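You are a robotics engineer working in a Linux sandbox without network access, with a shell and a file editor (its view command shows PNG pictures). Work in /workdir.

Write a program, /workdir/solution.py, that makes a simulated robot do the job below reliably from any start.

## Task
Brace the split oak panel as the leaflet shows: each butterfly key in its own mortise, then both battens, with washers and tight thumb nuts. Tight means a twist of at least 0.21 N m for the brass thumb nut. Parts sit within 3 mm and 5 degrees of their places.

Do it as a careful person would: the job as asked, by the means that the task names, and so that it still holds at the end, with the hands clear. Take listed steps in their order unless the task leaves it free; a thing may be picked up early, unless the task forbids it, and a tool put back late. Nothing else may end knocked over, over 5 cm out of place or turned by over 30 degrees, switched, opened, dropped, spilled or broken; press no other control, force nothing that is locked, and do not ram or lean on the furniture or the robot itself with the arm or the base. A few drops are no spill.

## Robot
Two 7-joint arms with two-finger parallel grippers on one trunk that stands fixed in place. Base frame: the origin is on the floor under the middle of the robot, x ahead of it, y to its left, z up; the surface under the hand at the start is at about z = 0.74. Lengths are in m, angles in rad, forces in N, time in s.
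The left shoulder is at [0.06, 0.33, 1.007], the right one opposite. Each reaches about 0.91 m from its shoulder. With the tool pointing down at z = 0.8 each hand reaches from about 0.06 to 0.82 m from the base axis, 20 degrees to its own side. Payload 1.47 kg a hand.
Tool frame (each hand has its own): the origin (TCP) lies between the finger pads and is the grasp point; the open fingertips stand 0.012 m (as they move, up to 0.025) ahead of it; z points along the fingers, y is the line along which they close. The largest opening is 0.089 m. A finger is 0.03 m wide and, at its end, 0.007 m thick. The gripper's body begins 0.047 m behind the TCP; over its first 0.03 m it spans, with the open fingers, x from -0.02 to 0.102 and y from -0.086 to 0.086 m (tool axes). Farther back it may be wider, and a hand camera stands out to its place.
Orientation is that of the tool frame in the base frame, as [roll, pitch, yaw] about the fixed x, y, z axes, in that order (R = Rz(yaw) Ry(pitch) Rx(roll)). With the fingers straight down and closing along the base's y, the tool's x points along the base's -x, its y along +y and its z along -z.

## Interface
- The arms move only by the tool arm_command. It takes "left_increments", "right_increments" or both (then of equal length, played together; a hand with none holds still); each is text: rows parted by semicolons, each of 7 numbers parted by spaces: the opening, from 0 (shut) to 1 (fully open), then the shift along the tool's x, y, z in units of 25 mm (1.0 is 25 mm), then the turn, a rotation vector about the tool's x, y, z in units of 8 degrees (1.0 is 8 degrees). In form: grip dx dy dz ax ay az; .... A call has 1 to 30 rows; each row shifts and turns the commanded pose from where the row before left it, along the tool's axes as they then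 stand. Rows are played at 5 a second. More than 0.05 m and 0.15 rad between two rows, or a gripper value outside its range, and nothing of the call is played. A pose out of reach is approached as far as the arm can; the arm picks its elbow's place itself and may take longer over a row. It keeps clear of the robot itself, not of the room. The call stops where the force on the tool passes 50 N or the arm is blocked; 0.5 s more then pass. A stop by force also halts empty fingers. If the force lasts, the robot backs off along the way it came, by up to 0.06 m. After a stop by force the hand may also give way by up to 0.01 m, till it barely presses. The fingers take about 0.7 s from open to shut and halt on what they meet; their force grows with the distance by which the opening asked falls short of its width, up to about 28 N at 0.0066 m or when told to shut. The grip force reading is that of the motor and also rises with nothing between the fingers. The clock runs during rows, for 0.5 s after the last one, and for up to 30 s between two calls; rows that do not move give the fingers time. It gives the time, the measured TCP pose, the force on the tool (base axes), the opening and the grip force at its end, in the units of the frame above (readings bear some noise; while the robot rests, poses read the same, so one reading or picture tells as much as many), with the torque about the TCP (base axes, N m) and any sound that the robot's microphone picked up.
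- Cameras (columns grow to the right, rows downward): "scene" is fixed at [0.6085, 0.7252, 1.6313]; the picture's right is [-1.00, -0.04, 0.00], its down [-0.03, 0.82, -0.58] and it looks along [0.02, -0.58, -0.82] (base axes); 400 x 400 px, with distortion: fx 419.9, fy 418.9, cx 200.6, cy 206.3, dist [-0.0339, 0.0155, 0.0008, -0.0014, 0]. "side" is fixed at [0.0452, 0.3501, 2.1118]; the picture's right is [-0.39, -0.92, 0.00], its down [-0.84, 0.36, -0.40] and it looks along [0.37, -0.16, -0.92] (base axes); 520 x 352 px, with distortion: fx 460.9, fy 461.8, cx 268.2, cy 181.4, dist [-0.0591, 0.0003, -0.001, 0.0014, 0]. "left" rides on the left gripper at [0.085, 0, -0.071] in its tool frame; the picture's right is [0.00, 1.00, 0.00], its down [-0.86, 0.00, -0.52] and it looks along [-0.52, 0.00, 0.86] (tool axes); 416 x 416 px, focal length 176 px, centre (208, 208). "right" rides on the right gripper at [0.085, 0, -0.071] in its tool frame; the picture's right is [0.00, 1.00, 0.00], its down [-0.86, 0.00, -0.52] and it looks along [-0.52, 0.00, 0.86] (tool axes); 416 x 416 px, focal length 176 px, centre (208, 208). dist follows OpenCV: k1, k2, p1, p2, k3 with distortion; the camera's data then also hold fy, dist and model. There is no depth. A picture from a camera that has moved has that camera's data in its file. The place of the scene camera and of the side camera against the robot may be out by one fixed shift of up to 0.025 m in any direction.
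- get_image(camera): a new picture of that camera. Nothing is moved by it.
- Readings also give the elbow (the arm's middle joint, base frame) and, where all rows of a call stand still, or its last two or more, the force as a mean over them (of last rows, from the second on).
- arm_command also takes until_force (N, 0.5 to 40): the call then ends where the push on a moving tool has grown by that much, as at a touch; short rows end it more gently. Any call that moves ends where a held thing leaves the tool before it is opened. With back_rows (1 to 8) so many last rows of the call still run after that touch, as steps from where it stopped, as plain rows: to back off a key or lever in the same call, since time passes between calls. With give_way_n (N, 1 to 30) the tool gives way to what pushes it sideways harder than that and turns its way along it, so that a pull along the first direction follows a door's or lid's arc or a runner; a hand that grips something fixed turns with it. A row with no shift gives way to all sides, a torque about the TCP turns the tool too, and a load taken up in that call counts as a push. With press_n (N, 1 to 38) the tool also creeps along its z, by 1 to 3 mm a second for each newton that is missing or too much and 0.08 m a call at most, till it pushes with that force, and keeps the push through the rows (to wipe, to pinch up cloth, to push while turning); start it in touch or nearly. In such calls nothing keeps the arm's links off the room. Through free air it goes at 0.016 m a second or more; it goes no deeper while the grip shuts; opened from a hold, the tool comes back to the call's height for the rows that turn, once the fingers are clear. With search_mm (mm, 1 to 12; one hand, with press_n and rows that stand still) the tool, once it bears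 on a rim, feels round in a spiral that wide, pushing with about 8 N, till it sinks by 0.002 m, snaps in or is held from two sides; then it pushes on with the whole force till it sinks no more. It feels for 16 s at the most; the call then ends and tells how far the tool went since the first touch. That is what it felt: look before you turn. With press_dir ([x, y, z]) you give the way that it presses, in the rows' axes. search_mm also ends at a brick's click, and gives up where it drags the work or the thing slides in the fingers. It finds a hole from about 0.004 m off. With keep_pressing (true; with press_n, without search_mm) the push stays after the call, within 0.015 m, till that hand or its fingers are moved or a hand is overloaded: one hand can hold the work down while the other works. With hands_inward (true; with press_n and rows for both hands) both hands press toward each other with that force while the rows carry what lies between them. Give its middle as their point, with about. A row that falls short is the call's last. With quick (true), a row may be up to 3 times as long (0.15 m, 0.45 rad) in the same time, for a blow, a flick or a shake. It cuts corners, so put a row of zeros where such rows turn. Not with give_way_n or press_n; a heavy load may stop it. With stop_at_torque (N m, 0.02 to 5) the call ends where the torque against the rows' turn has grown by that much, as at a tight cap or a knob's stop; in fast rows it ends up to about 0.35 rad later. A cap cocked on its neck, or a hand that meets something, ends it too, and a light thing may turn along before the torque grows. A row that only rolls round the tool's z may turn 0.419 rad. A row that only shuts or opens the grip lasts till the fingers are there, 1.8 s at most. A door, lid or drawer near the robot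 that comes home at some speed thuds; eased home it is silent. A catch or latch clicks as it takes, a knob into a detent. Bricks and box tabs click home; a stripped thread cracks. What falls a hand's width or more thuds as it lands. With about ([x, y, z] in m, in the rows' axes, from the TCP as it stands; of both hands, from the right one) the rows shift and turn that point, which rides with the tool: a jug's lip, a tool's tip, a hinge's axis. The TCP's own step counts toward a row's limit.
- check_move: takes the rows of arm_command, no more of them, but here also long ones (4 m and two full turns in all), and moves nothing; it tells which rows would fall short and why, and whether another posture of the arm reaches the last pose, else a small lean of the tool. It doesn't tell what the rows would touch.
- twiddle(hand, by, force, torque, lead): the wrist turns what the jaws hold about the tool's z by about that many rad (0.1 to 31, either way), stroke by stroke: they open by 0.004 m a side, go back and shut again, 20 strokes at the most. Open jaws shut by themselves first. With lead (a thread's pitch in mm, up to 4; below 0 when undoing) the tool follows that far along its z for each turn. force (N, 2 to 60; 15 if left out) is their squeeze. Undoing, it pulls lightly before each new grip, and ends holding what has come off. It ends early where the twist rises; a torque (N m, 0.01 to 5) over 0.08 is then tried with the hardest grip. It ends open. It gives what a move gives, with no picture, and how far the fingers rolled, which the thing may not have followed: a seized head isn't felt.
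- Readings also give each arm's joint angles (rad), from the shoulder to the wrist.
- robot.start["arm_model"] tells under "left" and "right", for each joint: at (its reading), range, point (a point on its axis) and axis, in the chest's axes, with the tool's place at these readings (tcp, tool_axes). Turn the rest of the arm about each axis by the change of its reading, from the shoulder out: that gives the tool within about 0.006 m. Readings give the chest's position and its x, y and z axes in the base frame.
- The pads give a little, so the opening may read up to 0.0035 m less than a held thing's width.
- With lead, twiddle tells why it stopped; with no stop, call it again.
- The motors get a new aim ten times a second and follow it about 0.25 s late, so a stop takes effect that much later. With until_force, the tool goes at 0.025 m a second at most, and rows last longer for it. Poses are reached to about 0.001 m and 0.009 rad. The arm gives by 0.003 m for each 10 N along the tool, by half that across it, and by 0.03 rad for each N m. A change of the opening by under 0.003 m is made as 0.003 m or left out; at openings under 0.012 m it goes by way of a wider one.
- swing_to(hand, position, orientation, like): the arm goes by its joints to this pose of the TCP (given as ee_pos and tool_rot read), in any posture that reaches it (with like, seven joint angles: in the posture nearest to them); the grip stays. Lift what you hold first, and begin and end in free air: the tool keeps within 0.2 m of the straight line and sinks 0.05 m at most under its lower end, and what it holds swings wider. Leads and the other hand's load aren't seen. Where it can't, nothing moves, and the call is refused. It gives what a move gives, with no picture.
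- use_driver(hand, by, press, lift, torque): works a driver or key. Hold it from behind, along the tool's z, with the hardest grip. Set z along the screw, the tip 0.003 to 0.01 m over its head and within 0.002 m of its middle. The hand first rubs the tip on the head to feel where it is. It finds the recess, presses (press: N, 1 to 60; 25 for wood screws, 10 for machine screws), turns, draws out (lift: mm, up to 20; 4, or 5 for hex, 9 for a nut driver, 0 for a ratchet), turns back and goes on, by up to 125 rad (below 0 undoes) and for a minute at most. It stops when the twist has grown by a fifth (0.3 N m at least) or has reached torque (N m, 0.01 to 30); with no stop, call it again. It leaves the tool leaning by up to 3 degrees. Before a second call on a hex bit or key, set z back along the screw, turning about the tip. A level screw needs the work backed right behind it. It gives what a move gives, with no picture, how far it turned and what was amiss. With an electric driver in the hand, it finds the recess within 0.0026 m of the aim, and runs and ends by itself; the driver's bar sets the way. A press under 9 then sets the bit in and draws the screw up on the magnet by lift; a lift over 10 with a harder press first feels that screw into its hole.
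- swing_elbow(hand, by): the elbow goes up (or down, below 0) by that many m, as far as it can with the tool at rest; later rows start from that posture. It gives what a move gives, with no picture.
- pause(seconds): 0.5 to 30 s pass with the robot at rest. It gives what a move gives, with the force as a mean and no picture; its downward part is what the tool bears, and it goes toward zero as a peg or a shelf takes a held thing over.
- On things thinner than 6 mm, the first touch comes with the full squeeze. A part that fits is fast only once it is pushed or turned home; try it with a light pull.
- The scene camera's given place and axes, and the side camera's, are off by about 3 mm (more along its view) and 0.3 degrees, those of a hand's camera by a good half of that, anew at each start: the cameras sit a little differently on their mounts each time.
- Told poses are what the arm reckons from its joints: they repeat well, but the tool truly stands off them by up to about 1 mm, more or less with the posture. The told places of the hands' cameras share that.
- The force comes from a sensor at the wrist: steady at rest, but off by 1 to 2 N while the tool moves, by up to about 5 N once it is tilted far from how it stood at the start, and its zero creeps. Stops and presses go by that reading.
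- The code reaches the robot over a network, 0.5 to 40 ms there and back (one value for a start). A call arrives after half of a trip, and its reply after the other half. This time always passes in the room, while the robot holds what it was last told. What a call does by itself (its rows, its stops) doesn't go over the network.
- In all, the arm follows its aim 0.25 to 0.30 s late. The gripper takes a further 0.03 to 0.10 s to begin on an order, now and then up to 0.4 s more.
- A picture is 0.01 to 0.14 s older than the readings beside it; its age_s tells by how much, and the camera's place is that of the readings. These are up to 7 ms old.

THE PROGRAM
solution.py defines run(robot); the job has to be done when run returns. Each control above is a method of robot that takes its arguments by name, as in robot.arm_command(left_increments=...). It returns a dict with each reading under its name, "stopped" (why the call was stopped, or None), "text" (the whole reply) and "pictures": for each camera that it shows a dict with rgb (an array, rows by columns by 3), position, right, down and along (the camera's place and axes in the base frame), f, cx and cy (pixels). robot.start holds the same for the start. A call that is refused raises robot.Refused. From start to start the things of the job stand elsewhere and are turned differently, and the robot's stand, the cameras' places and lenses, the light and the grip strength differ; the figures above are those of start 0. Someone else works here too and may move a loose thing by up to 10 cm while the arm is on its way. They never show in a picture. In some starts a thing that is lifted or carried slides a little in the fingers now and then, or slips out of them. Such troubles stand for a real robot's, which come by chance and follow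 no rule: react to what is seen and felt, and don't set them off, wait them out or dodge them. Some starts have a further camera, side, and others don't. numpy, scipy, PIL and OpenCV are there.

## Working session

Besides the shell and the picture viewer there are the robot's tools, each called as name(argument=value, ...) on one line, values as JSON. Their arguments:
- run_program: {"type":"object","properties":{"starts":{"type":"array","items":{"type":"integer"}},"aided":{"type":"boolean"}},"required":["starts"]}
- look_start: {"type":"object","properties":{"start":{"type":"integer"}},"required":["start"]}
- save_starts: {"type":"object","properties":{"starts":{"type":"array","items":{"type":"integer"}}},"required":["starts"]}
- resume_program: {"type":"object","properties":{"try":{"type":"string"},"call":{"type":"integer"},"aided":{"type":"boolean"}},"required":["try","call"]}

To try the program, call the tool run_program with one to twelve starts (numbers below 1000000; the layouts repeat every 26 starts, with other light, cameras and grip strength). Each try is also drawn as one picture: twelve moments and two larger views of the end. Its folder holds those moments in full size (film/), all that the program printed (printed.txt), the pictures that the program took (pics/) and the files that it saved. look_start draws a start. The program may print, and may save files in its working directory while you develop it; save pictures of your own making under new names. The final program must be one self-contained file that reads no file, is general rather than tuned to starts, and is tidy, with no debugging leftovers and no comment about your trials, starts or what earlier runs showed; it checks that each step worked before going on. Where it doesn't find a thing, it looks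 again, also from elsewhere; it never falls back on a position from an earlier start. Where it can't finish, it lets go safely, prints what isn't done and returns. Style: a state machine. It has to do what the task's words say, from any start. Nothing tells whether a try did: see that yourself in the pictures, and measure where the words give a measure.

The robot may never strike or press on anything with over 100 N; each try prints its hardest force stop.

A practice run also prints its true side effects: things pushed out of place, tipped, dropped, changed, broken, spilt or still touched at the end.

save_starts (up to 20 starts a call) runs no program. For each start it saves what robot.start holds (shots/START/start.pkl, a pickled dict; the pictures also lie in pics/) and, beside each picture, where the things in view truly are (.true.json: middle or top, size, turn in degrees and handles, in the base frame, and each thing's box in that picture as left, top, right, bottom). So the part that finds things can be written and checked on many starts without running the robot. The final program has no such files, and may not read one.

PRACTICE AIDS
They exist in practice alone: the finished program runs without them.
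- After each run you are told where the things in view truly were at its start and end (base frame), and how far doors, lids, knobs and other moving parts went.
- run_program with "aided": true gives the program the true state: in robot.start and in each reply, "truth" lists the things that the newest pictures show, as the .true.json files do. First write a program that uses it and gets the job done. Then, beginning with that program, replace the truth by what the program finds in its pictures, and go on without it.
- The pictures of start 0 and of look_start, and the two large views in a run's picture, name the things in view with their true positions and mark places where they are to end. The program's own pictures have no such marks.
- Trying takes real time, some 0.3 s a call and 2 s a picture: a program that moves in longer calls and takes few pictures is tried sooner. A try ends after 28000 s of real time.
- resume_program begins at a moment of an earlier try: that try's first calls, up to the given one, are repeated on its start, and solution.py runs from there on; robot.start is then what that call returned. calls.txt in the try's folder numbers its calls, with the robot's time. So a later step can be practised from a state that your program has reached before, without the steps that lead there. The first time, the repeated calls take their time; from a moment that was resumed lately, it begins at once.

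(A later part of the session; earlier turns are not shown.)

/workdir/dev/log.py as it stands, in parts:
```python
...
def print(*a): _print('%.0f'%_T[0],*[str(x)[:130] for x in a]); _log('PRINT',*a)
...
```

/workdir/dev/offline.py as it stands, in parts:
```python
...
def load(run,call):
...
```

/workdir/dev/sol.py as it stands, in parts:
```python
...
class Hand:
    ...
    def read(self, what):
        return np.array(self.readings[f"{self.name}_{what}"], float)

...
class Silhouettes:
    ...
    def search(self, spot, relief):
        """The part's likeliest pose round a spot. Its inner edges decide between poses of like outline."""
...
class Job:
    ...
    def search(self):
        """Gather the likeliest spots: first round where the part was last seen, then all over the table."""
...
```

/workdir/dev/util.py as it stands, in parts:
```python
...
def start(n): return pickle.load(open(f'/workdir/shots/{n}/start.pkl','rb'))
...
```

run_program(starts=[104,105,106,107,108,109,110,111,112,113,114,115])

```text
start 104: the program ran to its end; ended at 1110 s after 678 calls; force stops 0; side effects: none; picture: runs/021_start104/film.png
truly, at the start (base frame, m): small butterfly key middle [0.676, -0.12, 0.751], turned 33.0 degrees; large butterfly key middle [0.588, 0.475, 0.751], turned 107.0 degrees; medium butterfly key middle [0.717, 0.44, 0.751], turned -26.0 degrees; extra large butterfly key middle [0.366, -0.072, 0.751], turned -153.0 degrees; pale batten middle [0.453, 0.373, 0.749], turned 107.0 degrees; pale batten middle [0.439, 0.124, 0.749], turned -165.0 degrees; thick white washer middle [0.809, 0.463, 0.744], turned -173.0 degrees; thick white washer middle [0.764, 0.165, 0.744], turned -23.0 degrees; thick white washer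 middle [0.615, -0.175, 0.744], turned 152.0 degrees; thick white washer middle [0.446, -0.086, 0.744], turned -118.0 degrees; brass thumb nut middle [0.661, 0.475, 0.748], turned -14.0 degrees; brass thumb nut middle [0.63, 0.406, 0.748], turned -35.0 degrees; brass thumb nut middle [0.548, -0.091, 0.748], turned -169.0 degrees; brass thumb nut middle [0.748, -0.2, 0.748], turned -20.0 degrees; split oak panel middle [0.614, 0.125, 0.776], turned -90.0 degrees; gilt capital middle [0.434, -0.288, 0.748], turned -90.0 degrees
truly, at the end (base frame, m): small butterfly key middle [0.614, 0.263, 0.772], turned -90.0 degrees; large butterfly key middle [0.614, 0.153, 0.772], turned 90.0 degrees; medium butterfly key middle [0.613, 0.095, 0.772], turned -90.0 degrees; extra large butterfly key middle [0.614, -0.012, 0.772], turned -90.0 degrees; pale batten middle [0.614, 0.04, 0.779], turned 90.0 degrees; pale batten middle [0.614, 0.209, 0.779], turned -90.0 degrees; thick white washer middle [0.681, 0.21, 0.792], turned 169.0 degrees; thick white washer middle [0.546, 0.21, 0.792], turned 112.0 degrees; thick white washer middle [0.682, 0.04, 0.792], turned 167.0 degrees; thick white washer middle [0.546, 0.04, 0.792], turned -104.0 degrees; brass thumb nut middle [0.546, 0.21, 0.804], turned -37.0 degrees; brass thumb nut middle [0.546, 0.04, 0.804], turned -50.0 degrees; brass thumb nut middle [0.682, 0.21, 0.804], turned -116.0 degrees; brass thumb nut middle [0.682, 0.04, 0.804], turned -73.0 degrees; gilt gable middle [0.399, -0.55, 0.767], turned -90.0 degrees; red column middle [0.464, -0.41, 0.79], turned -90.0 degrees

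start 105: the program ran to its end; ended at 1241 s after 787 calls; force stops 0; side effects: none; picture: runs/021_start105/film.png
truly, at the start (base frame, m): small butterfly key middle [0.384, -0.067, 0.751], turned 62.0 degrees; large butterfly key middle [0.427, 0.324, 0.751], turned -101.0 degrees; medium butterfly key middle [0.597, 0.37, 0.751], turned -133.0 degrees; extra large butterfly key middle [0.719, -0.054, 0.751], turned 84.0 degrees; pale batten middle [0.589, 0.298, 0.749], turned -81.0 degrees; pale batten middle [0.581, -0.167, 0.749], turned 107.0 degrees; thick white washer middle [0.72, 0.071, 0.744], turned -73.0 degrees; thick white washer middle [0.705, 0.391, 0.744], turned 178.0 degrees; thick white washer middle [0.71, 0.028, 0.744], turned -4.0 degrees; thick white washer middle [0.704, -0.241, 0.744], turned 100.0 degrees; brass thumb nut middle [0.419, 0.43, 0.748], turned -98.0 degrees; brass thumb nut middle [0.726, 0.318, 0.748], turned 92.0 degrees; brass thumb nut middle [0.777, -0.193, 0.748], turned 111.0 degrees; brass thumb nut middle [0.399, -0.201, 0.748], turned 109.0 degrees; gilt capital middle [0.444, -0.338, 0.748], turned -90.0 degrees; gilt capital middle [0.384, -0.338, 0.748], turned -90.0 degrees
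truly, at the end (base frame, m): small butterfly key middle [0.565, 0.212, 0.772], turned 90.0 degrees; large butterfly key middle [0.565, 0.102, 0.772], turned 90.0 degrees; medium butterfly key middle [0.565, 0.044, 0.772], turned 90.0 degrees; extra large butterfly key middle [0.565, -0.063, 0.772], turned -90.0 degrees; pale batten middle [0.566, 0.159, 0.779], turned -90.0 degrees; pale batten middle [0.566, -0.01, 0.779], turned 90.0 degrees; thick white washer middle [0.633, 0.159, 0.792], turned -12.0 degrees; thick white washer middle [0.634, -0.01, 0.792], turned 147.0 degrees; thick white washer middle [0.497, -0.011, 0.792], turned 41.0 degrees; thick white washer middle [0.497, 0.159, 0.792], turned 89.0 degrees; brass thumb nut middle [0.633, 0.159, 0.804], turned -126.0 degrees; brass thumb nut middle [0.497, -0.011, 0.804], turned -46.0 degrees; brass thumb nut middle [0.497, 0.159, 0.804], turned -178.0 degrees; brass thumb nut middle [0.633, -0.011, 0.804], turned 174.0 degrees; red column middle [0.414, -0.46, 0.79], turned -90.0 degrees; blue column middle [0.469, -0.46, 0.79], turned -90.0 degrees
92 pick: the large key does not lie as it did
265 fit: the extra large key slipped from the right hand
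397 pick: the batten slipped from the left hand

start 106: the program ran to its end; ended at 339 s after 225 calls; force stops 0; side effects: none; picture: runs/021_start106/film.png
truly, at the start (base frame, m): small butterfly key middle [0.644, -0.117, 0.751], turned -114.0 degrees; large butterfly key middle [0.603, 0.437, 0.751], turned 97.0 degrees; medium butterfly key middle [0.375, 0.35, 0.751], turned 51.0 degrees; extra large butterfly key middle [0.513, -0.173, 0.751], turned -109.0 degrees; pale batten middle [0.566, 0.37, 0.749], turned -87.0 degrees; pale batten middle [0.714, 0.149, 0.749], turned 15.0 degrees; thick white washer middle [0.404, 0.081, 0.744], turned 173.0 degrees; thick white washer middle [0.424, 0.463, 0.744], turned -80.0 degrees; thick white washer middle [0.741, -0.181, 0.744], turned -46.0 degrees; thick white washer middle [0.702, -0.1, 0.744], turned -36.0 degrees; brass thumb nut middle [0.701, 0.334, 0.748], turned -85.0 degrees; brass thumb nut middle [0.789, 0.373, 0.748], turned 8.0 degrees; brass thumb nut middle [0.716, -0.022, 0.748], turned 28.0 degrees; brass thumb nut middle [0.502, -0.11, 0.748], turned -70.0 degrees; gilt capital middle [0.444, -0.288, 0.748], turned -90.0 degrees; gilt capital middle [0.384, -0.288, 0.748], turned -90.0 degrees
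truly, at the end (base frame, m): small butterfly key middle [0.36, 0.54, 0.751], turned 180.0 degrees; large butterfly key middle [0.563, 0.154, 0.772], turned -89.0 degrees; medium butterfly key middle [0.563, 0.096, 0.772], turned -90.0 degrees; extra large butterfly key middle [0.564, -0.012, 0.772], turned -90.0 degrees; pale batten middle [0.566, 0.37, 0.749], turned -87.0 degrees; pale batten middle [0.714, 0.149, 0.749], turned 15.0 degrees; thick white washer middle [0.404, 0.081, 0.744], turned 173.0 degrees; thick white washer middle [0.424, 0.463, 0.744], turned -80.0 degrees; thick white washer middle [0.741, -0.181, 0.744], turned -46.0 degrees; thick white washer middle [0.702, -0.1, 0.744], turned -36.0 degrees; brass thumb nut middle [0.701, 0.334, 0.748], turned -85.0 degrees; brass thumb nut middle [0.789, 0.373, 0.748], turned 8.0 degrees; brass thumb nut middle [0.716, -0.022, 0.748], turned 28.0 degrees; brass thumb nut middle [0.502, -0.11, 0.748], turned -70.0 degrees; gilt gable middle [0.349, -0.55, 0.767], turned -90.0 degrees; red column middle [0.414, -0.41, 0.79], turned -90.0 degrees
251 fit: the left hand did not get where it was sent (out of reach)
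256 recover: swing_to was refused: it found no way there; nothing moved
259 recover: swing_to was refused: it found no way there; nothing moved
262 recover: swing_to was refused: it found no way there; nothing moved
264 recover: swing_to was refused: it found no way there; nothing moved
267 recover: swing_to was refused: it found no way there; nothing moved
269 recover: swing_to was refused: it found no way there; nothing moved
272 recover: swing_to was refused: it found no way there; nothing moved
274 recover: swing_to was refused: it found no way there; nothing moved
277 recover: swing_to was refused: it found no way there; nothing moved
279 recover: swing_to was refused: it found no way there; nothing moved
282 recover: swing_to was refused: it found no way there; nothing moved
284 recover: swing_to was refused: it found no way there; nothing moved
287 recover: swing_to was refused: it found no way there; nothing moved
289 recover: swing_to was refused: it found no way there; nothing moved
292 recover: swing_to was refused: it found no way there; nothing moved
294 recover: swing_to was refused: it found no way there; nothing moved
297 recover: swing_to was refused: it found no way there; nothing moved
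299 recover: swing_to was refused: it found no way there; nothing moved
302 recover: swing_to was refused: it found no way there; nothing moved
304 recover: swing_to was refused: it found no way there; nothing moved
307 recover: swing_to was refused: it found no way there; nothing moved
309 recover: swing_to was refused: it found no way there; nothing moved
312 recover: swing_to was refused: it found no way there; nothing moved
314 recover: swing_to was refused: it found no way there; nothing moved
317 recover: swing_to was refused: it found no way there; nothing moved
317 not done: the small key
317 not done: the first batten
317 not done: the second batten
317 not done: the washer on the far stud of the first batten
317 not done: the washer on the near stud of the first batten
317 not done: the washer on the far stud of the second batten
317 not done: the washer on the near stud of the second batten
317 not done: the thumb nut on the far stud of the first batten
317 not done: the thumb nut on the near stud of the first batten
317 not done: the thumb nut on the far stud of the second batten
317 not done: the thumb nut on the near stud of the second batten

start 107: the program ran to its end; ended at 1109 s after 703 calls; force stops 0; side effects: none; picture: runs/021_start107/film.png
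truly, at the start (base frame, m): small butterfly key middle [0.692, -0.066, 0.751], turned 58.0 degrees; large butterfly key middle [0.414, 0.369, 0.751], turned -19.0 degrees; medium butterfly key middle [0.6, 0.493, 0.751], turned 137.0 degrees; extra large butterfly key middle [0.501, -0.146, 0.751], turned 80.0 degrees; pale batten middle [0.397, 0.206, 0.749], turned 178.0 degrees; pale batten middle [0.538, -0.066, 0.749], turned -78.0 degrees; thick white washer middle [0.811, 0.494, 0.744], turned -134.0 degrees; thick white washer middle [0.474, 0.441, 0.744], turned -28.0 degrees; thick white washer middle [0.602, -0.136, 0.744], turned -33.0 degrees; thick white washer middle [0.699, -0.005, 0.744], turned 72.0 degrees; brass thumb nut middle [0.527, 0.417, 0.748], turned 75.0 degrees; brass thumb nut middle [0.726, 0.318, 0.748], turned -11.0 degrees; brass thumb nut middle [0.724, 0.121, 0.748], turned 24.0 degrees; brass thumb nut middle [0.809, -0.113, 0.748], turned 25.0 degrees; split oak panel middle [0.564, 0.175, 0.776], turned -90.0 degrees; gilt capital middle [0.384, -0.238, 0.748], turned -90.0 degrees
truly, at the end (base frame, m): small butterfly key middle [0.564, 0.313, 0.772], turned -90.0 degrees; large butterfly key middle [0.564, 0.203, 0.772], turned -90.0 degrees; medium butterfly key middle [0.564, 0.145, 0.772], turned 90.0 degrees; extra large butterfly key middle [0.564, 0.038, 0.772], turned 90.0 degrees; pale batten middle [0.564, 0.26, 0.779], turned -90.0 degrees; pale batten middle [0.564, 0.091, 0.779], turned -90.0 degrees; thick white washer middle [0.632, 0.26, 0.792], turned -150.0 degrees; thick white washer middle [0.496, 0.09, 0.792], turned -74.0 degrees; thick white washer middle [0.632, 0.09, 0.792], turned -17.0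 degrees; thick white washer middle [0.496, 0.26, 0.792], turned 72.0 degrees; brass thumb nut middle [0.632, 0.26, 0.804], turned 69.0 degrees; brass thumb nut middle [0.496, 0.26, 0.804], turned 57.0 degrees; brass thumb nut middle [0.496, 0.09, 0.804], turned 112.0 degrees; brass thumb nut middle [0.632, 0.09, 0.804], turned 78.0 degrees; gilt gable middle [0.349, -0.5, 0.767], turned -90.0 degrees; gilt cornice middle [0.419, -0.56, 0.748], turned -90.0 degrees

start 108: the program ran to its end; ended at 1153 s after 727 calls; force stops 0; side effects: none; picture: runs/021_start108/film.png
truly, at the start (base frame, m): small butterfly key middle [0.439, -0.216, 0.751], turned 113.0 degrees; large butterfly key middle [0.372, 0.076, 0.751], turned -24.0 degrees; medium butterfly key middle [0.61, 0.321, 0.751], turned 170.0 degrees; extra large butterfly key middle [0.79, -0.265, 0.751], turned -61.0 degrees; pale batten middle [0.537, 0.259, 0.749], turned -91.0 degrees; pale batten middle [0.603, -0.278, 0.749], turned -46.0 degrees; thick white washer middle [0.44, 0.306, 0.744], turned -25.0 degrees; thick white washer middle [0.716, 0.237, 0.744], turned -48.0 degrees; thick white washer middle [0.709, -0.017, 0.744], turned -49.0 degrees; thick white washer middle [0.732, -0.149, 0.744], turned 20.0 degrees; brass thumb nut middle [0.867, 0.281, 0.748], turned 121.0 degrees; brass thumb nut middle [0.72, 0.151, 0.748], turned 58.0 degrees; brass thumb nut middle [0.715, 0.065, 0.748], turned 12.0 degrees; brass thumb nut middle [0.71, -0.282, 0.748], turned 93.0 degrees; split oak panel middle [0.564, 0.025, 0.776], turned -90.0 degrees; gilt capital middle [0.444, -0.388, 0.748], turned -90.0 degrees
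truly, at the end (base frame, m): small butterfly key middle [0.565, 0.163, 0.772], turned 90.0 degrees; large butterfly key middle [0.565, 0.052, 0.772], turned -90.0 degrees; medium butterfly key middle [0.565, -0.006, 0.772], turned 90.0 degrees; extra large butterfly key middle [0.565, -0.114, 0.772], turned -90.0 degrees; pale batten middle [0.565, 0.109, 0.779], turned -90.0 degrees; pale batten middle [0.565, -0.06, 0.779], turned -90.0 degrees; thick white washer middle [0.633, 0.11, 0.792], turned -107.0 degrees; thick white washer middle [0.633, -0.06, 0.792], turned 175.0 degrees; thick white washer middle [0.497, 0.11, 0.792], turned -27.0 degrees; brass thumb nut middle [0.633, -0.061, 0.804], turned 72.0 degrees; brass thumb nut middle [0.497, -0.061, 0.804], turned 71.0 degrees; brass thumb nut middle [0.633, 0.109, 0.804], turned -6.0 degrees; brass thumb nut middle [0.497, 0.109, 0.804], turned 136.0 degrees; red column middle [0.414, -0.51, 0.79], turned -90.0 degrees; blue column middle [0.469, -0.51, 0.79], turned -90.0 degrees; red column middle [0.524, -0.51, 0.79], turned -90.0 degrees

start 109: the program ran to its end; ended at 1090 s after 672 calls; force stops 0; side effects: none; picture: runs/021_start109/film.png
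truly, at the start (base frame, m): small butterfly key middle [0.332, -0.202, 0.751], turned -93.0 degrees; large butterfly key middle [0.702, 0.29, 0.751], turned 77.0 degrees; medium butterfly key middle [0.698, 0.235, 0.751], turned 82.0 degrees; extra large butterfly key middle [0.496, -0.306, 0.751], turned -25.0 degrees; pale batten middle [0.329, 0.137, 0.749], turned -105.0 degrees; pale batten middle [0.499, -0.224, 0.749], turned -88.0 degrees; thick white washer middle [0.796, 0.306, 0.744], turned 102.0 degrees; thick white washer middle [0.634, 0.37, 0.744], turned -1.0 degrees; thick white washer middle [0.707, 0.008, 0.744], turned 133.0 degrees; thick white washer middle [0.719, -0.1, 0.744], turned 178.0 degrees; brass thumb nut middle [0.719, 0.119, 0.748], turned -92.0 degrees; brass thumb nut middle [0.586, 0.332, 0.748], turned -119.0 degrees; brass thumb nut middle [0.776, -0.272, 0.748], turned 108.0 degrees; brass thumb nut middle [0.711, -0.221, 0.748], turned 37.0 degrees; gilt capital middle [0.504, -0.388, 0.748], turned -90.0 degrees; gilt capital middle [0.444, -0.388, 0.748], turned -90.0 degrees
truly, at the end (base frame, m): small butterfly key middle [0.563, 0.164, 0.772], turned -90.0 degrees; large butterfly key middle [0.564, 0.053, 0.772], turned -90.0 degrees; medium butterfly key middle [0.564, -0.004, 0.772], turned 90.0 degrees; extra large butterfly key middle [0.564, -0.112, 0.772], turned 90.0 degrees; pale batten middle [0.564, 0.111, 0.779], turned -91.0 degrees; pale batten middle [0.563, -0.059, 0.779], turned -90.0 degrees; thick white washer middle [0.631, -0.059, 0.792], turned 73.0 degrees; thick white washer middle [0.496, -0.06, 0.792], turned -48.0 degrees; thick white washer middle [0.632, 0.111, 0.792], turned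 -79.0 degrees; thick white washer middle [0.495, 0.111, 0.792], turned 134.0 degrees; brass thumb nut middle [0.495, -0.059, 0.804], turned -112.0 degrees; brass thumb nut middle [0.631, 0.111, 0.804], turned -149.0 degrees; brass thumb nut middle [0.495, 0.111, 0.804], turned 179.0 degrees; brass thumb nut middle [0.631, -0.059, 0.804], turned 92.0 degrees; red column middle [0.414, -0.51, 0.79], turned -90.0 degrees; blue column middle [0.469, -0.51, 0.79], turned -90.0 degrees

start 110: the program ran to its end; ended at 1068 s after 680 calls; force stops 0; side effects: none; picture: runs/021_start110/film.png
truly, at the start (base frame, m): small butterfly key middle [0.38, 0.225, 0.751], turned 40.0 degrees; large butterfly key middle [0.581, 0.539, 0.751], turned 65.0 degrees; medium butterfly key middle [0.793, 0.483, 0.751], turned 136.0 degrees; extra large butterfly key middle [0.559, -0.066, 0.751], turned -174.0 degrees; pale batten middle [0.425, 0.49, 0.749], turned 81.0 degrees; pale batten middle [0.574, 0.02, 0.749], turned -92.0 degrees; thick white washer middle [0.734, 0.169, 0.744], turned 135.0 degrees; thick white washer middle [0.604, 0.451, 0.744], turned -72.0 degrees; thick white washer middle [0.507, -0.076, 0.744], turned -49.0 degrees; thick white washer middle [0.731, -0.03, 0.744], turned 35.0 degrees; brass thumb nut middle [0.721, 0.241, 0.748], turned -132.0 degrees; brass thumb nut middle [0.701, 0.501, 0.748], turned 118.0 degrees; brass thumb nut middle [0.401, -0.011, 0.748], turned 70.0 degrees; brass thumb nut middle [0.632, -0.105, 0.748], turned -125.0 degrees; gilt capital middle [0.444, -0.188, 0.748], turned -90.0 degrees; gilt capital middle [0.384, -0.188, 0.748], turned -90.0 degrees
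truly, at the end (base frame, m): small butterfly key middle [0.564, 0.362, 0.772], turned 90.0 degrees; large butterfly key middle [0.564, 0.252, 0.772], turned -91.0 degrees; medium butterfly key middle [0.564, 0.194, 0.772], turned -90.0 degrees; extra large butterfly key middle [0.565, 0.087, 0.772], turned -90.0 degrees; pale batten middle [0.565, 0.309, 0.779], turned 90.0 degrees; pale batten middle [0.564, 0.139, 0.779], turned -90.0 degrees; thick white washer middle [0.497, 0.309, 0.792], turned -135.0 degrees; thick white washer middle [0.633, 0.309, 0.792], turned -73.0 degrees; thick white washer middle [0.497, 0.14, 0.792], turned -33.0 degrees; thick white washer middle [0.633, 0.14, 0.792], turned 95.0 degrees; brass thumb nut middle [0.632, 0.31, 0.804], turned -46.0 degrees; brass thumb nut middle [0.632, 0.14, 0.804], turned 86.0 degrees; brass thumb nut middle [0.496, 0.309, 0.804], turned 113.0 degrees; brass thumb nut middle [0.496, 0.139, 0.804], turned -156.0 degrees; gilt gable middle [0.349, -0.45, 0.767], turned -90.0 degrees; gilt cornice middle [0.419, -0.51, 0.748], turned -90.0 degrees

start 111: the program ran to its end; ended at 1055 s after 674 calls; force stops 0; side effects: none; picture: runs/021_start111/film.png
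truly, at the start (base frame, m): small butterfly key middle [0.395, -0.142, 0.751], turned 3.0 degrees; large butterfly key middle [0.71, 0.258, 0.751], turned 96.0 degrees; medium butterfly key middle [0.443, 0.299, 0.751], turned 118.0 degrees; extra large butterfly key middle [0.39, -0.014, 0.751], turned -165.0 degrees; pale batten middle [0.32, 0.249, 0.749], turned 156.0 degrees; pale batten middle [0.453, -0.304, 0.749], turned 71.0 degrees; thick white washer middle [0.567, 0.255, 0.744], turned 135.0 degrees; thick white washer middle [0.662, 0.31, 0.744], turned 6.0 degrees; thick white washer middle [0.711, 0.025, 0.744], turned -5.0 degrees; thick white washer middle [0.581, -0.229, 0.744], turned -168.0 degrees; brass thumb nut middle [0.566, 0.327, 0.748], turned -42.0 degrees; brass thumb nut middle [0.734, 0.074, 0.748], turned 52.0 degrees; brass thumb nut middle [0.721, -0.028, 0.748], turned -44.0 degrees; brass thumb nut middle [0.717, -0.194, 0.748], turned -83.0 degrees; gilt capital middle [0.384, -0.388, 0.748], turned -90.0 degrees; gilt capital middle [0.444, -0.388, 0.748], turned -90.0 degrees
truly, at the end (base frame, m): small butterfly key middle [0.565, 0.164, 0.772], turned -90.0 degrees; large butterfly key middle [0.565, 0.053, 0.772], turned 90.0 degrees; medium butterfly key middle [0.565, -0.005, 0.772], turned 90.0 degrees; extra large butterfly key middle [0.565, -0.112, 0.772], turned -90.0 degrees; pale batten middle [0.565, -0.059, 0.779], turned 90.0 degrees; pale batten middle [0.566, 0.111, 0.779], turned 90.0 degrees; thick white washer middle [0.633, 0.111, 0.792], turned 134.0 degrees; thick white washer middle [0.497, -0.059, 0.792], turned -39.0 degrees; thick white washer middle [0.633, -0.06, 0.792], turned 10.0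 degrees; thick white washer middle [0.497, 0.111, 0.792], turned -140.0 degrees; brass thumb nut middle [0.497, 0.111, 0.804], turned -119.0 degrees; brass thumb nut middle [0.633, 0.111, 0.804], turned -140.0 degrees; brass thumb nut middle [0.633, -0.059, 0.804], turned -78.0 degrees; brass thumb nut middle [0.497, -0.059, 0.804], turned -156.0 degrees; red column middle [0.414, -0.51, 0.79], turned -90.0 degrees; blue column middle [0.469, -0.51, 0.79], turned -90.0 degrees

start 112: the program ran to its end; ended at 1116 s after 708 calls; force stops 0; side effects: none; picture: runs/021_start112/film.png
truly, at the start (base frame, m): small butterfly key middle [0.828, -0.168, 0.751], turned 79.0 degrees; large butterfly key middle [0.664, 0.422, 0.751], turned -142.0 degrees; medium butterfly key middle [0.817, 0.461, 0.751], turned 94.0 degrees; extra large butterfly key middle [0.661, -0.213, 0.751], turned -1.0 degrees; pale batten middle [0.481, 0.349, 0.749], turned -77.0 degrees; pale batten middle [0.434, -0.127, 0.749], turned -95.0 degrees; thick white washer middle [0.713, 0.185, 0.744], turned -99.0 degrees; thick white washer middle [0.46, 0.446, 0.744], turned 176.0 degrees; thick white washer middle [0.729, 0.14, 0.744], turned 4.0 degrees; thick white washer middle [0.73, 0.237, 0.744], turned -177.0 degrees; brass thumb nut middle [0.325, 0.27, 0.748], turned -130.0 degrees; brass thumb nut middle [0.747, 0.457, 0.748], turned 69.0 degrees; brass thumb nut middle [0.622, -0.117, 0.748], turned 175.0 degrees; brass thumb nut middle [0.707, -0.058, 0.748], turned 110.0 degrees; gilt capital middle [0.444, -0.288, 0.748], turned -90.0 degrees; gilt capital middle [0.384, -0.288, 0.748], turned -90.0 degrees
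truly, at the end (base frame, m): small butterfly key middle [0.565, 0.264, 0.772], turned 90.0 degrees; large butterfly key middle [0.565, 0.154, 0.772], turned 90.0 degrees; medium butterfly key middle [0.565, 0.097, 0.772], turned 90.0 degrees; extra large butterfly key middle [0.565, -0.012, 0.772], turned 90.0 degrees; pale batten middle [0.565, 0.041, 0.779], turned -90.0 degrees; pale batten middle [0.565, 0.211, 0.779], turned -90.0 degrees; thick white washer middle [0.497, 0.041, 0.792], turned -10.0 degrees; thick white washer middle [0.497, 0.211, 0.792], turned 146.0 degrees; thick white washer middle [0.633, 0.211, 0.792], turned 96.0 degrees; thick white washer middle [0.633, 0.041, 0.792], turned -118.0 degrees; brass thumb nut middle [0.497, 0.211, 0.804], turned 33.0 degrees; brass thumb nut middle [0.633, 0.041, 0.804], turned -148.0 degrees; brass thumb nut middle [0.633, 0.211, 0.804], turned -43.0 degrees; gilt gable middle [0.349, -0.55, 0.767], turned -90.0 degrees; red column middle [0.414, -0.41, 0.79], turned -90.0 degrees; blue column middle [0.469, -0.41, 0.79], turned -90.0 degrees
783 fit: the thumb nut has shifted in the fingers

start 113: the program ran to its end; ended at 294 s after 195 calls; force stops 0; side effects: none; picture: runs/021_start113/film.png
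truly, at the start (base frame, m): small butterfly key middle [0.402, 0.132, 0.751], turned 142.0 degrees; large butterfly key middle [0.551, 0.465, 0.751], turned -95.0 degrees; medium butterfly key middle [0.881, 0.413, 0.751], turned 32.0 degrees; extra large butterfly key middle [0.359, -0.122, 0.751], turned 16.0 degrees; pale batten middle [0.341, 0.313, 0.749], turned -67.0 degrees; pale batten middle [0.588, -0.086, 0.749], turned -86.0 degrees; thick white washer middle [0.704, 0.171, 0.744], turned 158.0 degrees; thick white washer middle [0.718, 0.377, 0.744], turned -109.0 degrees; thick white washer middle [0.578, -0.163, 0.744], turned -117.0 degrees; thick white washer middle [0.706, 0.109, 0.744], turned -91.0 degrees; brass thumb nut middle [0.609, 0.354, 0.748], turned 60.0 degrees; brass thumb nut middle [0.479, 0.477, 0.748], turned -83.0 degrees; brass thumb nut middle [0.718, 0.233, 0.748], turned 25.0 degrees; brass thumb nut middle [0.39, -0.001, 0.748], turned -94.0 degrees; gilt capital middle [0.384, -0.288, 0.748], turned -90.0 degrees; gilt capital middle [0.444, -0.288, 0.748], turned -90.0 degrees
truly, at the end (base frame, m): small butterfly key middle [0.564, 0.263, 0.772], turned 90.0 degrees; large butterfly key middle [0.564, 0.153, 0.772], turned 90.0 degrees; medium butterfly key middle [0.881, 0.413, 0.751], turned 32.0 degrees; extra large butterfly key middle [0.564, -0.013, 0.772], turned 90.0 degrees; pale batten middle [0.341, 0.313, 0.749], turned -67.0 degrees; pale batten middle [0.588, -0.086, 0.749], turned -86.0 degrees; thick white washer middle [0.704, 0.171, 0.744], turned 158.0 degrees; thick white washer middle [0.718, 0.377, 0.744], turned -109.0 degrees; thick white washer middle [0.578, -0.163, 0.744], turned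 -117.0 degrees; thick white washer middle [0.706, 0.109, 0.744], turned -91.0 degrees; brass thumb nut middle [0.609, 0.354, 0.748], turned 60.0 degrees; brass thumb nut middle [0.479, 0.477, 0.748], turned -83.0 degrees; brass thumb nut middle [0.718, 0.233, 0.748], turned 25.0 degrees; brass thumb nut middle [0.39, -0.001, 0.748], turned -94.0 degrees; gilt gable middle [0.349, -0.55, 0.767], turned -90.0 degrees; red column middle [0.414, -0.41, 0.79], turned -90.0 degrees
188 pick: the medium key does not lie as it did
218 pick: the left hand did not get where it was sent (out of reach)
220 pick: the left hand did not get where it was sent (out of reach)
223 pick: the left hand did not get where it was sent (out of reach)
225 pick: the left hand did not get where it was sent (out of reach)
228 pick: the left hand did not get where it was sent (out of reach)
230 pick: the left hand did not get where it was sent (out of reach)
233 pick: the left hand did not get where it was sent (out of reach)
236 pick: the left hand did not get where it was sent (out of reach)
238 pick: the left hand did not get where it was sent (out of reach)
241 pick: the left hand did not get where it was sent (out of reach)
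244 pick: the left hand did not get where it was sent (out of reach)
247 pick: the left hand did not get where it was sent (out of reach)
250 pick: the left hand did not get where it was sent (out of reach)
253 pick: the left hand did not get where it was sent (out of reach)
256 pick: the left hand did not get where it was sent (out of reach)
260 pick: the left hand did not get where it was sent (out of reach)
263 pick: the left hand did not get where it was sent (out of reach)
266 pick: the left hand did not get where it was sent (out of reach)
270 pick: the left hand did not get where it was sent (out of reach)
273 pick: the left hand did not get where it was sent (out of reach)
276 pick: the left hand did not get where it was sent (out of reach)
280 pick: the left hand did not get where it was sent (out of reach)
283 pick: the left hand did not get where it was sent (out of reach)
287 pick: the left hand did not get where it was sent (out of reach)
290 pick: the left hand did not get where it was sent (out of reach)
290 not done: the medium key
290 not done: the first batten
290 not done: the second batten
290 not done: the washer on the far stud of the first batten
290 not done: the washer on the near stud of the first batten
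290 not done: the washer on the far stud of the second batten
290 not done: the washer on the near stud of the second batten
290 not done: the thumb nut on the far stud of the first batten
290 not done: the thumb nut on the near stud of the first batten
290 not done: the thumb nut on the far stud of the second batten
290 not done: the thumb nut on the near stud of the second batten
294 finish: the left hand did not get where it was sent (out of reach)

start 114: the program ran to its end; ended at 1082 s after 701 calls; force stops 0; side effects: none; picture: runs/021_start114/film.png
truly, at the start (base frame, m): small butterfly key middle [0.663, -0.075, 0.751], turned -164.0 degrees; large butterfly key middle [0.647, 0.417, 0.751], turned -153.0 degrees; medium butterfly key middle [0.562, 0.424, 0.751], turned 63.0 degrees; extra large butterfly key middle [0.597, -0.081, 0.751], turned -26.0 degrees; pale batten middle [0.407, 0.406, 0.749], turned 96.0 degrees; pale batten middle [0.331, 0.004, 0.749], turned 87.0 degrees; thick white washer middle [0.724, 0.358, 0.744], turned -47.0 degrees; thick white washer middle [0.449, 0.467, 0.744], turned 179.0 degrees; thick white washer middle [0.725, 0.21, 0.744], turned -140.0 degrees; thick white washer middle [0.71, 0.131, 0.744], turned -16.0 degrees; brass thumb nut middle [0.536, 0.503, 0.748], turned 44.0 degrees; brass thumb nut middle [0.737, 0.44, 0.748], turned -142.0 degrees; brass thumb nut middle [0.781, -0.12, 0.748], turned -147.0 degrees; brass thumb nut middle [0.721, 0.056, 0.748], turned 91.0 degrees; gilt capital middle [0.444, -0.238, 0.748], turned -90.0 degrees; gilt capital middle [0.384, -0.238, 0.748], turned -90.0 degrees
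truly, at the end (base frame, m): small butterfly key middle [0.564, 0.313, 0.772], turned 90.0 degrees; large butterfly key middle [0.564, 0.202, 0.772], turned 90.0 degrees; medium butterfly key middle [0.564, 0.144, 0.772], turned -90.0 degrees; extra large butterfly key middle [0.564, 0.036, 0.772], turned -90.0 degrees; pale batten middle [0.565, 0.259, 0.779], turned 90.0 degrees; pale batten middle [0.565, 0.09, 0.779], turned 90.0 degrees; thick white washer middle [0.632, 0.26, 0.792], turned -122.0 degrees; thick white washer middle [0.497, 0.09, 0.792], turned 120.0 degrees; thick white washer middle [0.496, 0.26, 0.792], turned -80.0 degrees; thick white washer middle [0.633, 0.09, 0.792], turned 90.0 degrees; brass thumb nut middle [0.496, 0.09, 0.804], turned -36.0 degrees; brass thumb nut middle [0.632, 0.09, 0.804], turned 160.0 degrees; brass thumb nut middle [0.632, 0.26, 0.804], turned -120.0 degrees; brass thumb nut middle [0.496, 0.26, 0.804], turned 85.0 degrees; gilt gable middle [0.349, -0.5, 0.767], turned -90.0 degrees; gilt cornice middle [0.419, -0.56, 0.748], turned -90.0 degrees
901 pick: the thumb nut does not lie as it did

start 115: the program ran to its end; ended at 1162 s after 733 calls; force stops 0; side effects: none; picture: runs/021_start115/film.png
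truly, at the start (base frame, m): small butterfly key middle [0.713, 0.031, 0.751], turned 173.0 degrees; large butterfly key middle [0.684, 0.523, 0.751], turned 58.0 degrees; medium butterfly key middle [0.72, 0.281, 0.751], turned 5.0 degrees; extra large butterfly key middle [0.492, -0.117, 0.751], turned -5.0 degrees; pale batten middle [0.538, 0.455, 0.749], turned -93.0 degrees; pale batten middle [0.461, -0.02, 0.749], turned -99.0 degrees; thick white washer middle [0.757, 0.515, 0.744], turned -4.0 degrees; thick white washer middle [0.607, 0.556, 0.744], turned -49.0 degrees; thick white washer middle [0.378, 0.113, 0.744], turned -32.0 degrees; thick white washer middle [0.575, -0.093, 0.744], turned 70.0 degrees; brass thumb nut middle [0.713, 0.439, 0.748], turned 137.0 degrees; brass thumb nut middle [0.398, 0.462, 0.748], turned -156.0 degrees; brass thumb nut middle [0.718, 0.124, 0.748], turned 138.0 degrees; brass thumb nut middle [0.725, -0.061, 0.748], turned -2.0 degrees; split oak panel middle [0.564, 0.225, 0.776], turned -90.0 degrees; gilt capital middle [0.444, -0.188, 0.748], turned -90.0 degrees
truly, at the end (base frame, m): small butterfly key middle [0.565, 0.364, 0.772], turned -90.0 degrees; large butterfly key middle [0.565, 0.253, 0.772], turned -90.0 degrees; medium butterfly key middle [0.565, 0.195, 0.772], turned -90.0 degrees; extra large butterfly key middle [0.565, 0.088, 0.772], turned 90.0 degrees; pale batten middle [0.565, 0.31, 0.779], turned -90.0 degrees; pale batten middle [0.566, 0.14, 0.779], turned -90.0 degrees; thick white washer middle [0.497, 0.14, 0.792], turned -48.0 degrees; thick white washer middle [0.633, 0.31, 0.792], turned -77.0 degrees; thick white washer middle [0.497, 0.309, 0.792], turned -3.0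 degrees; thick white washer middle [0.633, 0.141, 0.792], turned 129.0 degrees; brass thumb nut middle [0.497, 0.14, 0.804], turned -3.0 degrees; brass thumb nut middle [0.632, 0.31, 0.804], turned 178.0 degrees; brass thumb nut middle [0.496, 0.31, 0.804], turned -139.0 degrees; brass thumb nut middle [0.633, 0.14, 0.804], turned 114.0 degrees; gilt gable middle [0.349, -0.45, 0.767], turned -90.0 degrees; gilt cornice middle [0.419, -0.51, 0.748], turned -90.0 degrees
179 pick: the medium key does not lie as it did
```

```bash
cd /workdir && dev/lg 021_start106 205 260 420 | grep -v "look \|fit measure\|settled"; echo ------; dev/lg 021_start113 180 224 420 | grep -v "look \|fit measure\|settled"; python3 - <<'E'
import pickle
s=pickle.load(open('/workdir/shots/0/start.pkl','rb'))
for j in s['arm_model']['left']['joints'] if 'joints' in s['arm_model']['left'] else [s['arm_model']['left']]: print(j)
E
```

```text
 208.2 #120     SWING r swing_elbow [0.06, 0.7, 0.37, 1.53, -0.28, 0.96, -0.61] -> [0.28, 0.67, 0.09, 1.53, -0.07, 0.94, -0.73] tool moved [ 0.2  0.  -0.5] None 1.1s
 208.2 #121   shows 0.70 small key [ 644.7 -117.6  751. ] truth []
 211.0 #123     r arm_com {'until_force': 4.0} pos [ 644.9 -117.6  769.8] w 60.1 F [0.1 0.2 0.3] Tz 0.000 yaw -2.023 j7 0.72  
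 212.8 #124     r arm_com {} pos [ 644.7 -117.6  770. ] w 42.2 F [0.  0.3 0. ] Tz 0.000 yaw -2.023 j7 0.72  
 214.1 #125     r arm_com {'until_force': 12.0} pos [ 644.2 -117.7  781.8] w 42.2 F [ 0.1  0.4 -0.1] Tz -0.010 yaw -2.025 j7 0.72  
 214.1 #125   grip small key [ 644.7 -117.6  751. ] tilt 0 yaw 154 sc 0.82 r w42 t0.00 r0.00 skew0.00 u0 d8.0 o18 c1.03 STAGE
 214.1 #125 SET_DOWN right 
 214.1 #125   landing lean [-0.0, 0.0, 0.0] small key [360. -20. 751.] tilt 0 yaw 120 sc 0.00
 220.8 #127     r arm_com {'until_force': 3.0} pos [359.7 -21.1 770. ] w 41.9 F [-0.2  0.2  0.8] Tz 0.000 yaw -2.618 j7 -0.33 STOP stopped in row 7 (right hand): the force on the tool changed by as muc 
 221.8 #128     r arm_com {} pos [359.7 -21.2 769.9] w 52.1 F [0.  0.4 0.2] Tz 0.000 yaw -2.618 j7 -0.33  
 222.7 #129 CHOOSE right 
 222.7 #129 PICK right 
 228.1 #131     SWING r swing_elbow [0.04, -0.44, -0.53, 2.17, -0.22, 1.37, -0.4] -> [-0.2, -0.4, -0.34, 2.18, -0.13, 1.35, -0.48] tool moved [ 0.  -0.3  0.1] None 1.1s
 229.2 #132     SWING r swing_to [-0.2, -0.4, -0.34, 2.18, -0.13, 1.35, -0.48] -> [-0.56, -0.38, -0.05, 2.19, -0.02, 1.34, -0.6] tool moved [-2.6 -1.  -0.1] None 1.1s
 234.2 #134   sight small key ('0.89', array([-1., -0.]))
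 239.4 #136     SWING l swing_elbow [0.47, 0.7, 0.61, 1.6, 2.68, -0.98, -1.38] -> [0.57, 0.67, 0.46, 1.59, 2.81, -0.96, -1.48] tool moved [ 0.   0.1 -0.2] None 1.1s
 239.4 #137   shows 0.78 small key [358.6 -21.2 751. ] truth []
 243.7 #141     l arm_com {'until_force': 4.0} pos [358.8 -21.3 775.4] w 60.1 F [ 0.2 -0.2  0.5] Tz 0.010 yaw -2.619 j7 -1.44  
 245.4 #142     l arm_com {} pos [358.8 -21.4 775.7] w 41.9 F [ 0.1 -0.2  0.5] Tz 0.010 yaw -2.619 j7 -1.44  
 246.8 #143     l arm_com {'until_force': 12.0} pos [359.  -21.4 788. ] w 41.9 F [ 0.1 -0.2  0.2] Tz 0.000 yaw -2.619 j7 -1.44  
 246.8 #143   grip small key [358.6 -21.2 751. ] tilt 0 yaw 120 sc 0.00 l w42 t0.00 r0.00 skew0.00 u0 d2.0 o18 c0.09 small key
 246.8 #143 FIT left small key
 250.7 #144   MISS left at [516.  198.1 858.4] goal [562.1 262.2 840.6] miss 0.081 0.48 span 0.438 turn -1.43 [-0.46, 1.4, 1.66, 1.6, 1.75, -1.66, -3.06] | 
 250.7 #144 PRINT fit: the left hand did not get where it was sent (out of reach)
 250.7 #144 RECOVER left 
 256.5 #146     SWING l swing_elbow [-1.66, 0.85, 1.84, 1.74, 2.33, -1.65, -2.92] -> [-1.7, 0.7, 1.73, 1.72, 2.46, -1.56, -3.05] tool moved [ 0.2 -0.  -0. ] None 1.0s
 256.5 #146 PRINT recover: swing_to was refused: it found no way there; nothing moved
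 256.5 #146 RECOVER left 
 259.0 #148     SWING l swing_elbow [-1.69, 0.7, 1.73, 1.71, 2.46, -1.56, -3.05] -> [-1.69, 0.7, 1.73, 1.71, 2.46, -1.56, -3.05] tool moved [0. 0. 0.] None 0.8s
 259.0 #148 PRINT recover: swing_to was refused: it found no way there; nothing moved
 259.0 #148 RECOVER left 
------
 183.1 #123   shows 0.54 large key [563.5 152.5 771.9] truth []
 183.1 #123 CHOOSE left 
 183.1 #123 PICK left 
 187.6 #125   sight medium key None
 187.6 #125 PRINT pick: the medium key does not lie as it did
 187.6 #125 RECOVER left 
 187.6 #125 CHOOSE left 
 187.6 #125 SEARCH left 
 191.3 #129   leads [[885.0, 405.0], [912.0, 663.0], [795.0, 546.0]]
 191.3 #129 SEARCH left 
 191.3 #129   leads [[885.0, 405.0], [912.0, 663.0], [795.0, 546.0]]
 191.3 #129 INSPECT left 
 198.8 #133     SWING l swing_elbow [-0.34, 0.84, 0.34, 1.34, -0.48, 0.42, -1.92] -> [-0.17, 0.81, 0.1, 1.36, -0.15, 0.38, -2.12] tool moved [-1.   0.3 -0. ] None 1.1s
 207.5 #138     SWING l swing_elbow [0.2, 0.85, -0.4, 1.33, 0.57, 0.45, 0.41] -> [0.13, 0.83, -0.3, 1.34, 0.43, 0.42, 0.49] tool moved [-0.1 -0.2 -0. ] None 0.9s
 212.6 #141     SWING l swing_elbow [0.26, 0.97, -0.48, 1.31, 0.8, 0.41, 1.72] -> [0.01, 0.89, -0.13, 1.36, 0.24, 0.3, 2.04] tool moved [-0.  -0.1 -0.1] None 1.3s
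 212.6 #142   found medium key [880.7 412.8 751. ] tilt 0 yaw 123 sc 0.51 truth []
 212.6 #142 CHOOSE left 
 212.6 #142 PICK left 
 217.6 #144   MISS left at [ 831.9  401.2 1145.5] goal [877.8 411.9 820.9] miss 0.328 1.95 span 0.623 turn 0.31 [-0.06, 0.86, -0.1, 0.5, 0.09, 1.19, 2.11] | 
 217.6 #144   grip medium key [880.7 412.8 751. ] tilt 0 yaw 123 sc 0.51 l w53 t0.60 r-0.00 skew0.25 u-7 d6.7 o22 c2.94 STAGE
 217.6 #144 PRINT pick: the left hand did not get where it was sent (out of reach)
 217.6 #144 RECOVER left 
 217.6 #144 CHOOSE left 
 217.6 #144 PICK left 
 220.0 #146   MISS left at [ 831.5  400.  1150.1] goal [877.8 411.9 820.9] miss 0.333 1.95 span 0.623 turn 0.31 [-0.07, 0.91, -0.1, 0.4, 0.09, 1.24, 2.12] | 
 220.0 #146   grip medium key [880.7 412.8 751. ] tilt 0 yaw 123 sc 0.51 l w53 t0.60 r-0.00 skew0.25 u-7 d6.7 o22 c3.94 STAGE
 220.0 #146 PRINT pick: the left hand did not get where it was sent (out of reach)
 220.0 #146 RECOVER left 
 220.0 #146 CHOOSE left 
 220.0 #146 PICK left 
 222.6 #148   MISS left at [ 832.9  398.1 1150. ] goal [877.8 411.9 820.9] miss 0.332 1.95 span 0.623 turn 0.31 [-0.07, 0.93, -0.1, 0.35, 0.09, 1.25, 2.12] | 
 222.6 #148   grip medium key [880.7 412.8 751. ] tilt 0 yaw 123 sc 0.51 l w53 t0.60 r-0.00 skew0.25 u-7 d6.7 o22 c4.94 STAGE
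 222.6 #148 PRINT pick: the left hand did not get where it was sent (out of reach)
 222.6 #148 RECOVER left 
 222.6 #148 CHOOSE left 
 222.6 #148 PICK left 
{'at': [0.66288, -0.35151, -0.26232, 2.09248, -0.09076, 1.39068, -2.70893], 'range': [[-3.05433, 3.05433], [-2.02458, 2.05949], [-3.05433, 3.05433], [-0.05236, 3.15905], [-3.05433, 3.05433], [-1.65806, 3.10669], [-3.05433, 3.05433]], 'point': [[0.06, 0.33, 0.0], [0.06, 0.33, 0.0], [-0.0195, 0.3921, 0.2751], [0.0264, 0.3735, 0.2925], [0.3479, 0.233, 0.3069], [0.3479, 0.233, 0.3069], [0.4168, 0.2011, 0.2099]], 'axis': [[0.0, 0.0, -1.0], [0.6154, 0.7882, 0.0], [0.2714, -0.2119, -0.9389], [0.4024, 0.9111, -0.0893], [-0.8932, 0.4121, 0.1797], [0.4189, 0.908, -0.0001], [0.0005, -0.0001, 1.0]], 'slides': [False, False, False, False, False, False, False], 'tcp': [0.4168, 0.2011, 0.0601], 'tool_axes': [[-1.0, -0.0005, 0.0005], [-0.0005, 1.0, 0.0001], [-0.0005, 0.0001, -1.0]]}
```

```bash
cd /workdir && sed -n 131,138p runs/021_start106/calls.txt | cut -c1-260; python3 - <<'E'
import re,glob
for f in sorted(glob.glob('runs/0[12][1-9]_start*/log.txt')):
    if f[5:8]<'015': continue
    L=open(f).read().split('\n'); prev=False
    for i,l in enumerate(L):
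        m=re.search(r'SWING (\w) (\w+) \[(.*?)\] -> \[(.*?)\]',l)
        if m:
            a=[float(x) for x in m.group(3).split(',')]
            fl=abs(a[4])>1.5 or a[5]<0.1
            if fl and not prev:
                g=next((x for x in L[i:i+14] if ' grip ' in x or 'found' in x),'')
                print(f[5:-8],l[:12],m.group(1),a,'|',g[12:90])
            prev=fl
E
grep -h "MISS\|RETRY" runs/019*/log.txt runs/021*/log.txt | grep -v "877.8\|1150" | cut -c1-190 | head -20
```

```text
131 228.1 s swing_elbow
132 229.2 s swing_to
133 234.2 s arm_command
134 234.2 s get_image
135 238.3 s arm_command
136 239.4 s swing_elbow
137 239.4 s get_image
138 240.4 s arm_command
017_start1  793.2 #518  l [-0.06, 0.16, -0.64, 1.65, -3.05, -1.36, 2.44] |   found thumb nut [ 380.8 -139.6  748. ] tilt 0 yaw 172 sc 0.65 truth [('nutb'
017_start1 1146.0 #715  r [-0.19, 0.14, -0.48, 1.66, -3.07, -1.36, 2.46] |   found thumb nut [349.   98.2 748. ] tilt 0 yaw 144 sc 0.69 truth [('nutb', 3
017_start1 1355.0 #833  l [-1.66, 0.81, 1.81, 1.73, 2.36, -1.63, -2.96] |   grip thumb nut [399.6   1.5 748. ] tilt 0 yaw 0 sc 0.00 l w28 t0.00 r0.00 sk
017_start2  219.1 #137  l [1.97, 0.86, -0.63, 2.67, 1.91, -0.47, 0.1] | 
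017_start2  555.1 #316  l [-0.16, 0.14, -0.51, 1.66, -3.07, -1.36, 2.46] |   found small key [399. -99. 751.] tilt 0 yaw 21 sc 0.58 truth [('keys', 399, 
017_start4 1210.1 #741  l [-0.52, 1.22, 0.84, 1.36, 0.15, 0.0, -1.13] |   grip thumb nut [866.7 280.2 748. ] tilt 0 yaw 0 sc 0.82 l w28 t1.00 r-0.00 s
017_start9  149.8 #83   r [1.49, -0.85, -1.3, 1.74, 2.33, -1.65, -2.92] |  found large key [322.9  79.4 751. ] tilt 0 yaw -25 sc 0.31 truth [('keye', 31
017_start9  368.5 #220  l [0.22, 1.16, -0.58, 1.28, -0.45, -0.2, 1.02] |   grip medium key [880.3 413.2 751. ] tilt 0 yaw -59 sc 0.59 l w53 t1.00 r-0.0
017_start9  945.3 #593  l [-0.1, 0.14, -0.58, 1.66, -3.06, -1.36, 2.45] |   found thumb nut [305.8 -23.8 751.8] tilt 19 yaw -116 sc 0.42 truth [('nutb',
017_start9 1311.3 #795  l [1.06, -0.2, -1.64, 2.62, -1.89, 0.05, 1.57] |   grip thumb nut [478.7 476.  748. ] tilt 0 yaw 0 sc 0.91 l w28 t0.00 r0.00 sk
017_start9 1461.1 #876  l [0.49, 0.52, -1.59, 1.69, -2.62, -1.47, 1.99] |   grip thumb nut [717.7 233.  748. ] tilt 0 yaw 0 sc 0.90 l w28 t0.00 r0.00 sk
019_start29  347.6 #210  l [-1.05, 1.21, 1.18, 2.67, -3.03, 0.48, 1.56] | 
019_start29 1142.3 #722  l [-1.64, 0.85, 1.83, 1.74, 2.33, -1.66, -2.92] |   grip thumb nut [379.9 -20.  748. ] tilt 0 yaw 0 sc 0.00 l w28 t0.00 r0.00 sk
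019_start38  213.2 #128  r [0.1, 1.08, 0.24, 1.39, -0.28, -0.29, -0.03] |   grip small key [835.  -75.3 751. ] tilt 0 yaw 26 sc 0.88 r w18 t1.00 r-0.00 
019_start41  441.6 #277  r [1.44, 0.86, -0.46, 2.15, -0.17, -0.82, 0.44] | 
021_start106  239.4 #136  l [0.47, 0.7, 0.61, 1.6, 2.68, -0.98, -1.38] |   grip small key [358.6 -21.2 751. ] tilt 0 yaw 120 sc 0.00 l w42 t0.00 r0.00 
021_start108  953.2 #606  l [-0.52, 1.22, 0.84, 1.35, 0.15, 0.01, -1.13] |   grip thumb nut [867.1 281.5 748. ] tilt 0 yaw 0 sc 0.84 l w28 t1.00 r-0.00 s
 103.1 #63     RETRY go from [614.  -13.1 819. ] to [613.7 -13.3 824.8] goal [613.9 -13.  825.1]
 148.2 #92     RETRY go from [613.4  94.2 824.2] to [614.8  94.1 829.9] goal [614.2  94.2 830. ]
 184.6 #120     RETRY go from [614.6 153.1 822.4] to [613.4 153.3 827.9] goal [613.8 153.  828. ]
 248.8 #160     RETRY go from [614.4 264.8 826.7] to [614.5 263.6 832.1] goal [614.5 264.4 832.3]
 317.4 #199     RETRY go from [611.5 209.9 832.3] to [612.7 210.  837.3] goal [612.4 209.7 837.8]
 348.4 #224     RETRY go from [613.9  40.5 828.7] to [615.2  40.5 835.4] goal [614.8  40.1 835.6]
 410.9 #269     RETRY go from [545.5  39.  843.4] to [545.8  40.3 849.3] goal [545.8  40.1 849.7]
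 451.2 #295     RETRY go from [685.2 210.3 845.1] to [685.4 210.2 850.6] goal [685.6 210.1 851.2]
 512.3 #330     RETRY go from [680.2  38.1 842.4] to [680.7  38.2 849.5] goal [680.8  38.3 849.6]
 991.4 #606   MISS left at [403.2  75.7 855.2] goal [682.4  39.2 871.5] miss 0.282 0.23 span 0.622 turn -0.08 [0.01, 0.04, 0.62, 2.36, -0.02, 0.76, -0.1] | stopped in row 5 (left hand): the 
 129.8 #72     RETRY go from [555.4 149.8 832.6] to [557.3 150.  836.6] goal [556.8 149.9 837.4]
 195.5 #113     RETRY go from [563.  144.7 824.7] to [562.2 143.3 830.9] goal [562.6 143.7 830.5]
 265.7 #165     RETRY go from [564.2  37.2 818.9] to [562.7  36.8 825.3] goal [563.5  37.3 824.9]
 295.1 #182   MISS right at [359.3  19.9 804.5] goal [359.9  20.  787.5] miss 0.017 0.01 span 0.387 turn -0.34 [0.46, 0.25, 0.4, 2.27, -0.16, 0.65, 0.45] | stopped in row 18 (right hand): th
 447.5 #270     RETRY go from [563.8  90.8 828.2] to [564.1  92.4 834.2] goal [564.3  91.6 834.7]
 488.6 #299     RETRY go from [563.8 260.6 830.4] to [565.2 260.1 835.9] goal [564.6 260.1 835.9]
 588.8 #371     RETRY go from [628.2  89.4 844.8] to [628.   89.2 851.6] goal [628.   89.4 851.8]
 645.1 #408     RETRY go from [632.4 259.  844.2] to [632.5 259.2 849.9] goal [632.1 258.9 850. ]
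1134.3 #717     RETRY go from [356.6   7.5 826. ] to [356.5   7.3 826.3] goal [379.9 -20.  818.1]
1135.0 #718     RETRY go from [356.5   7.3 826.3] to [357.3   7.2 826.6] goal [379.9 -20.  818.1]
```

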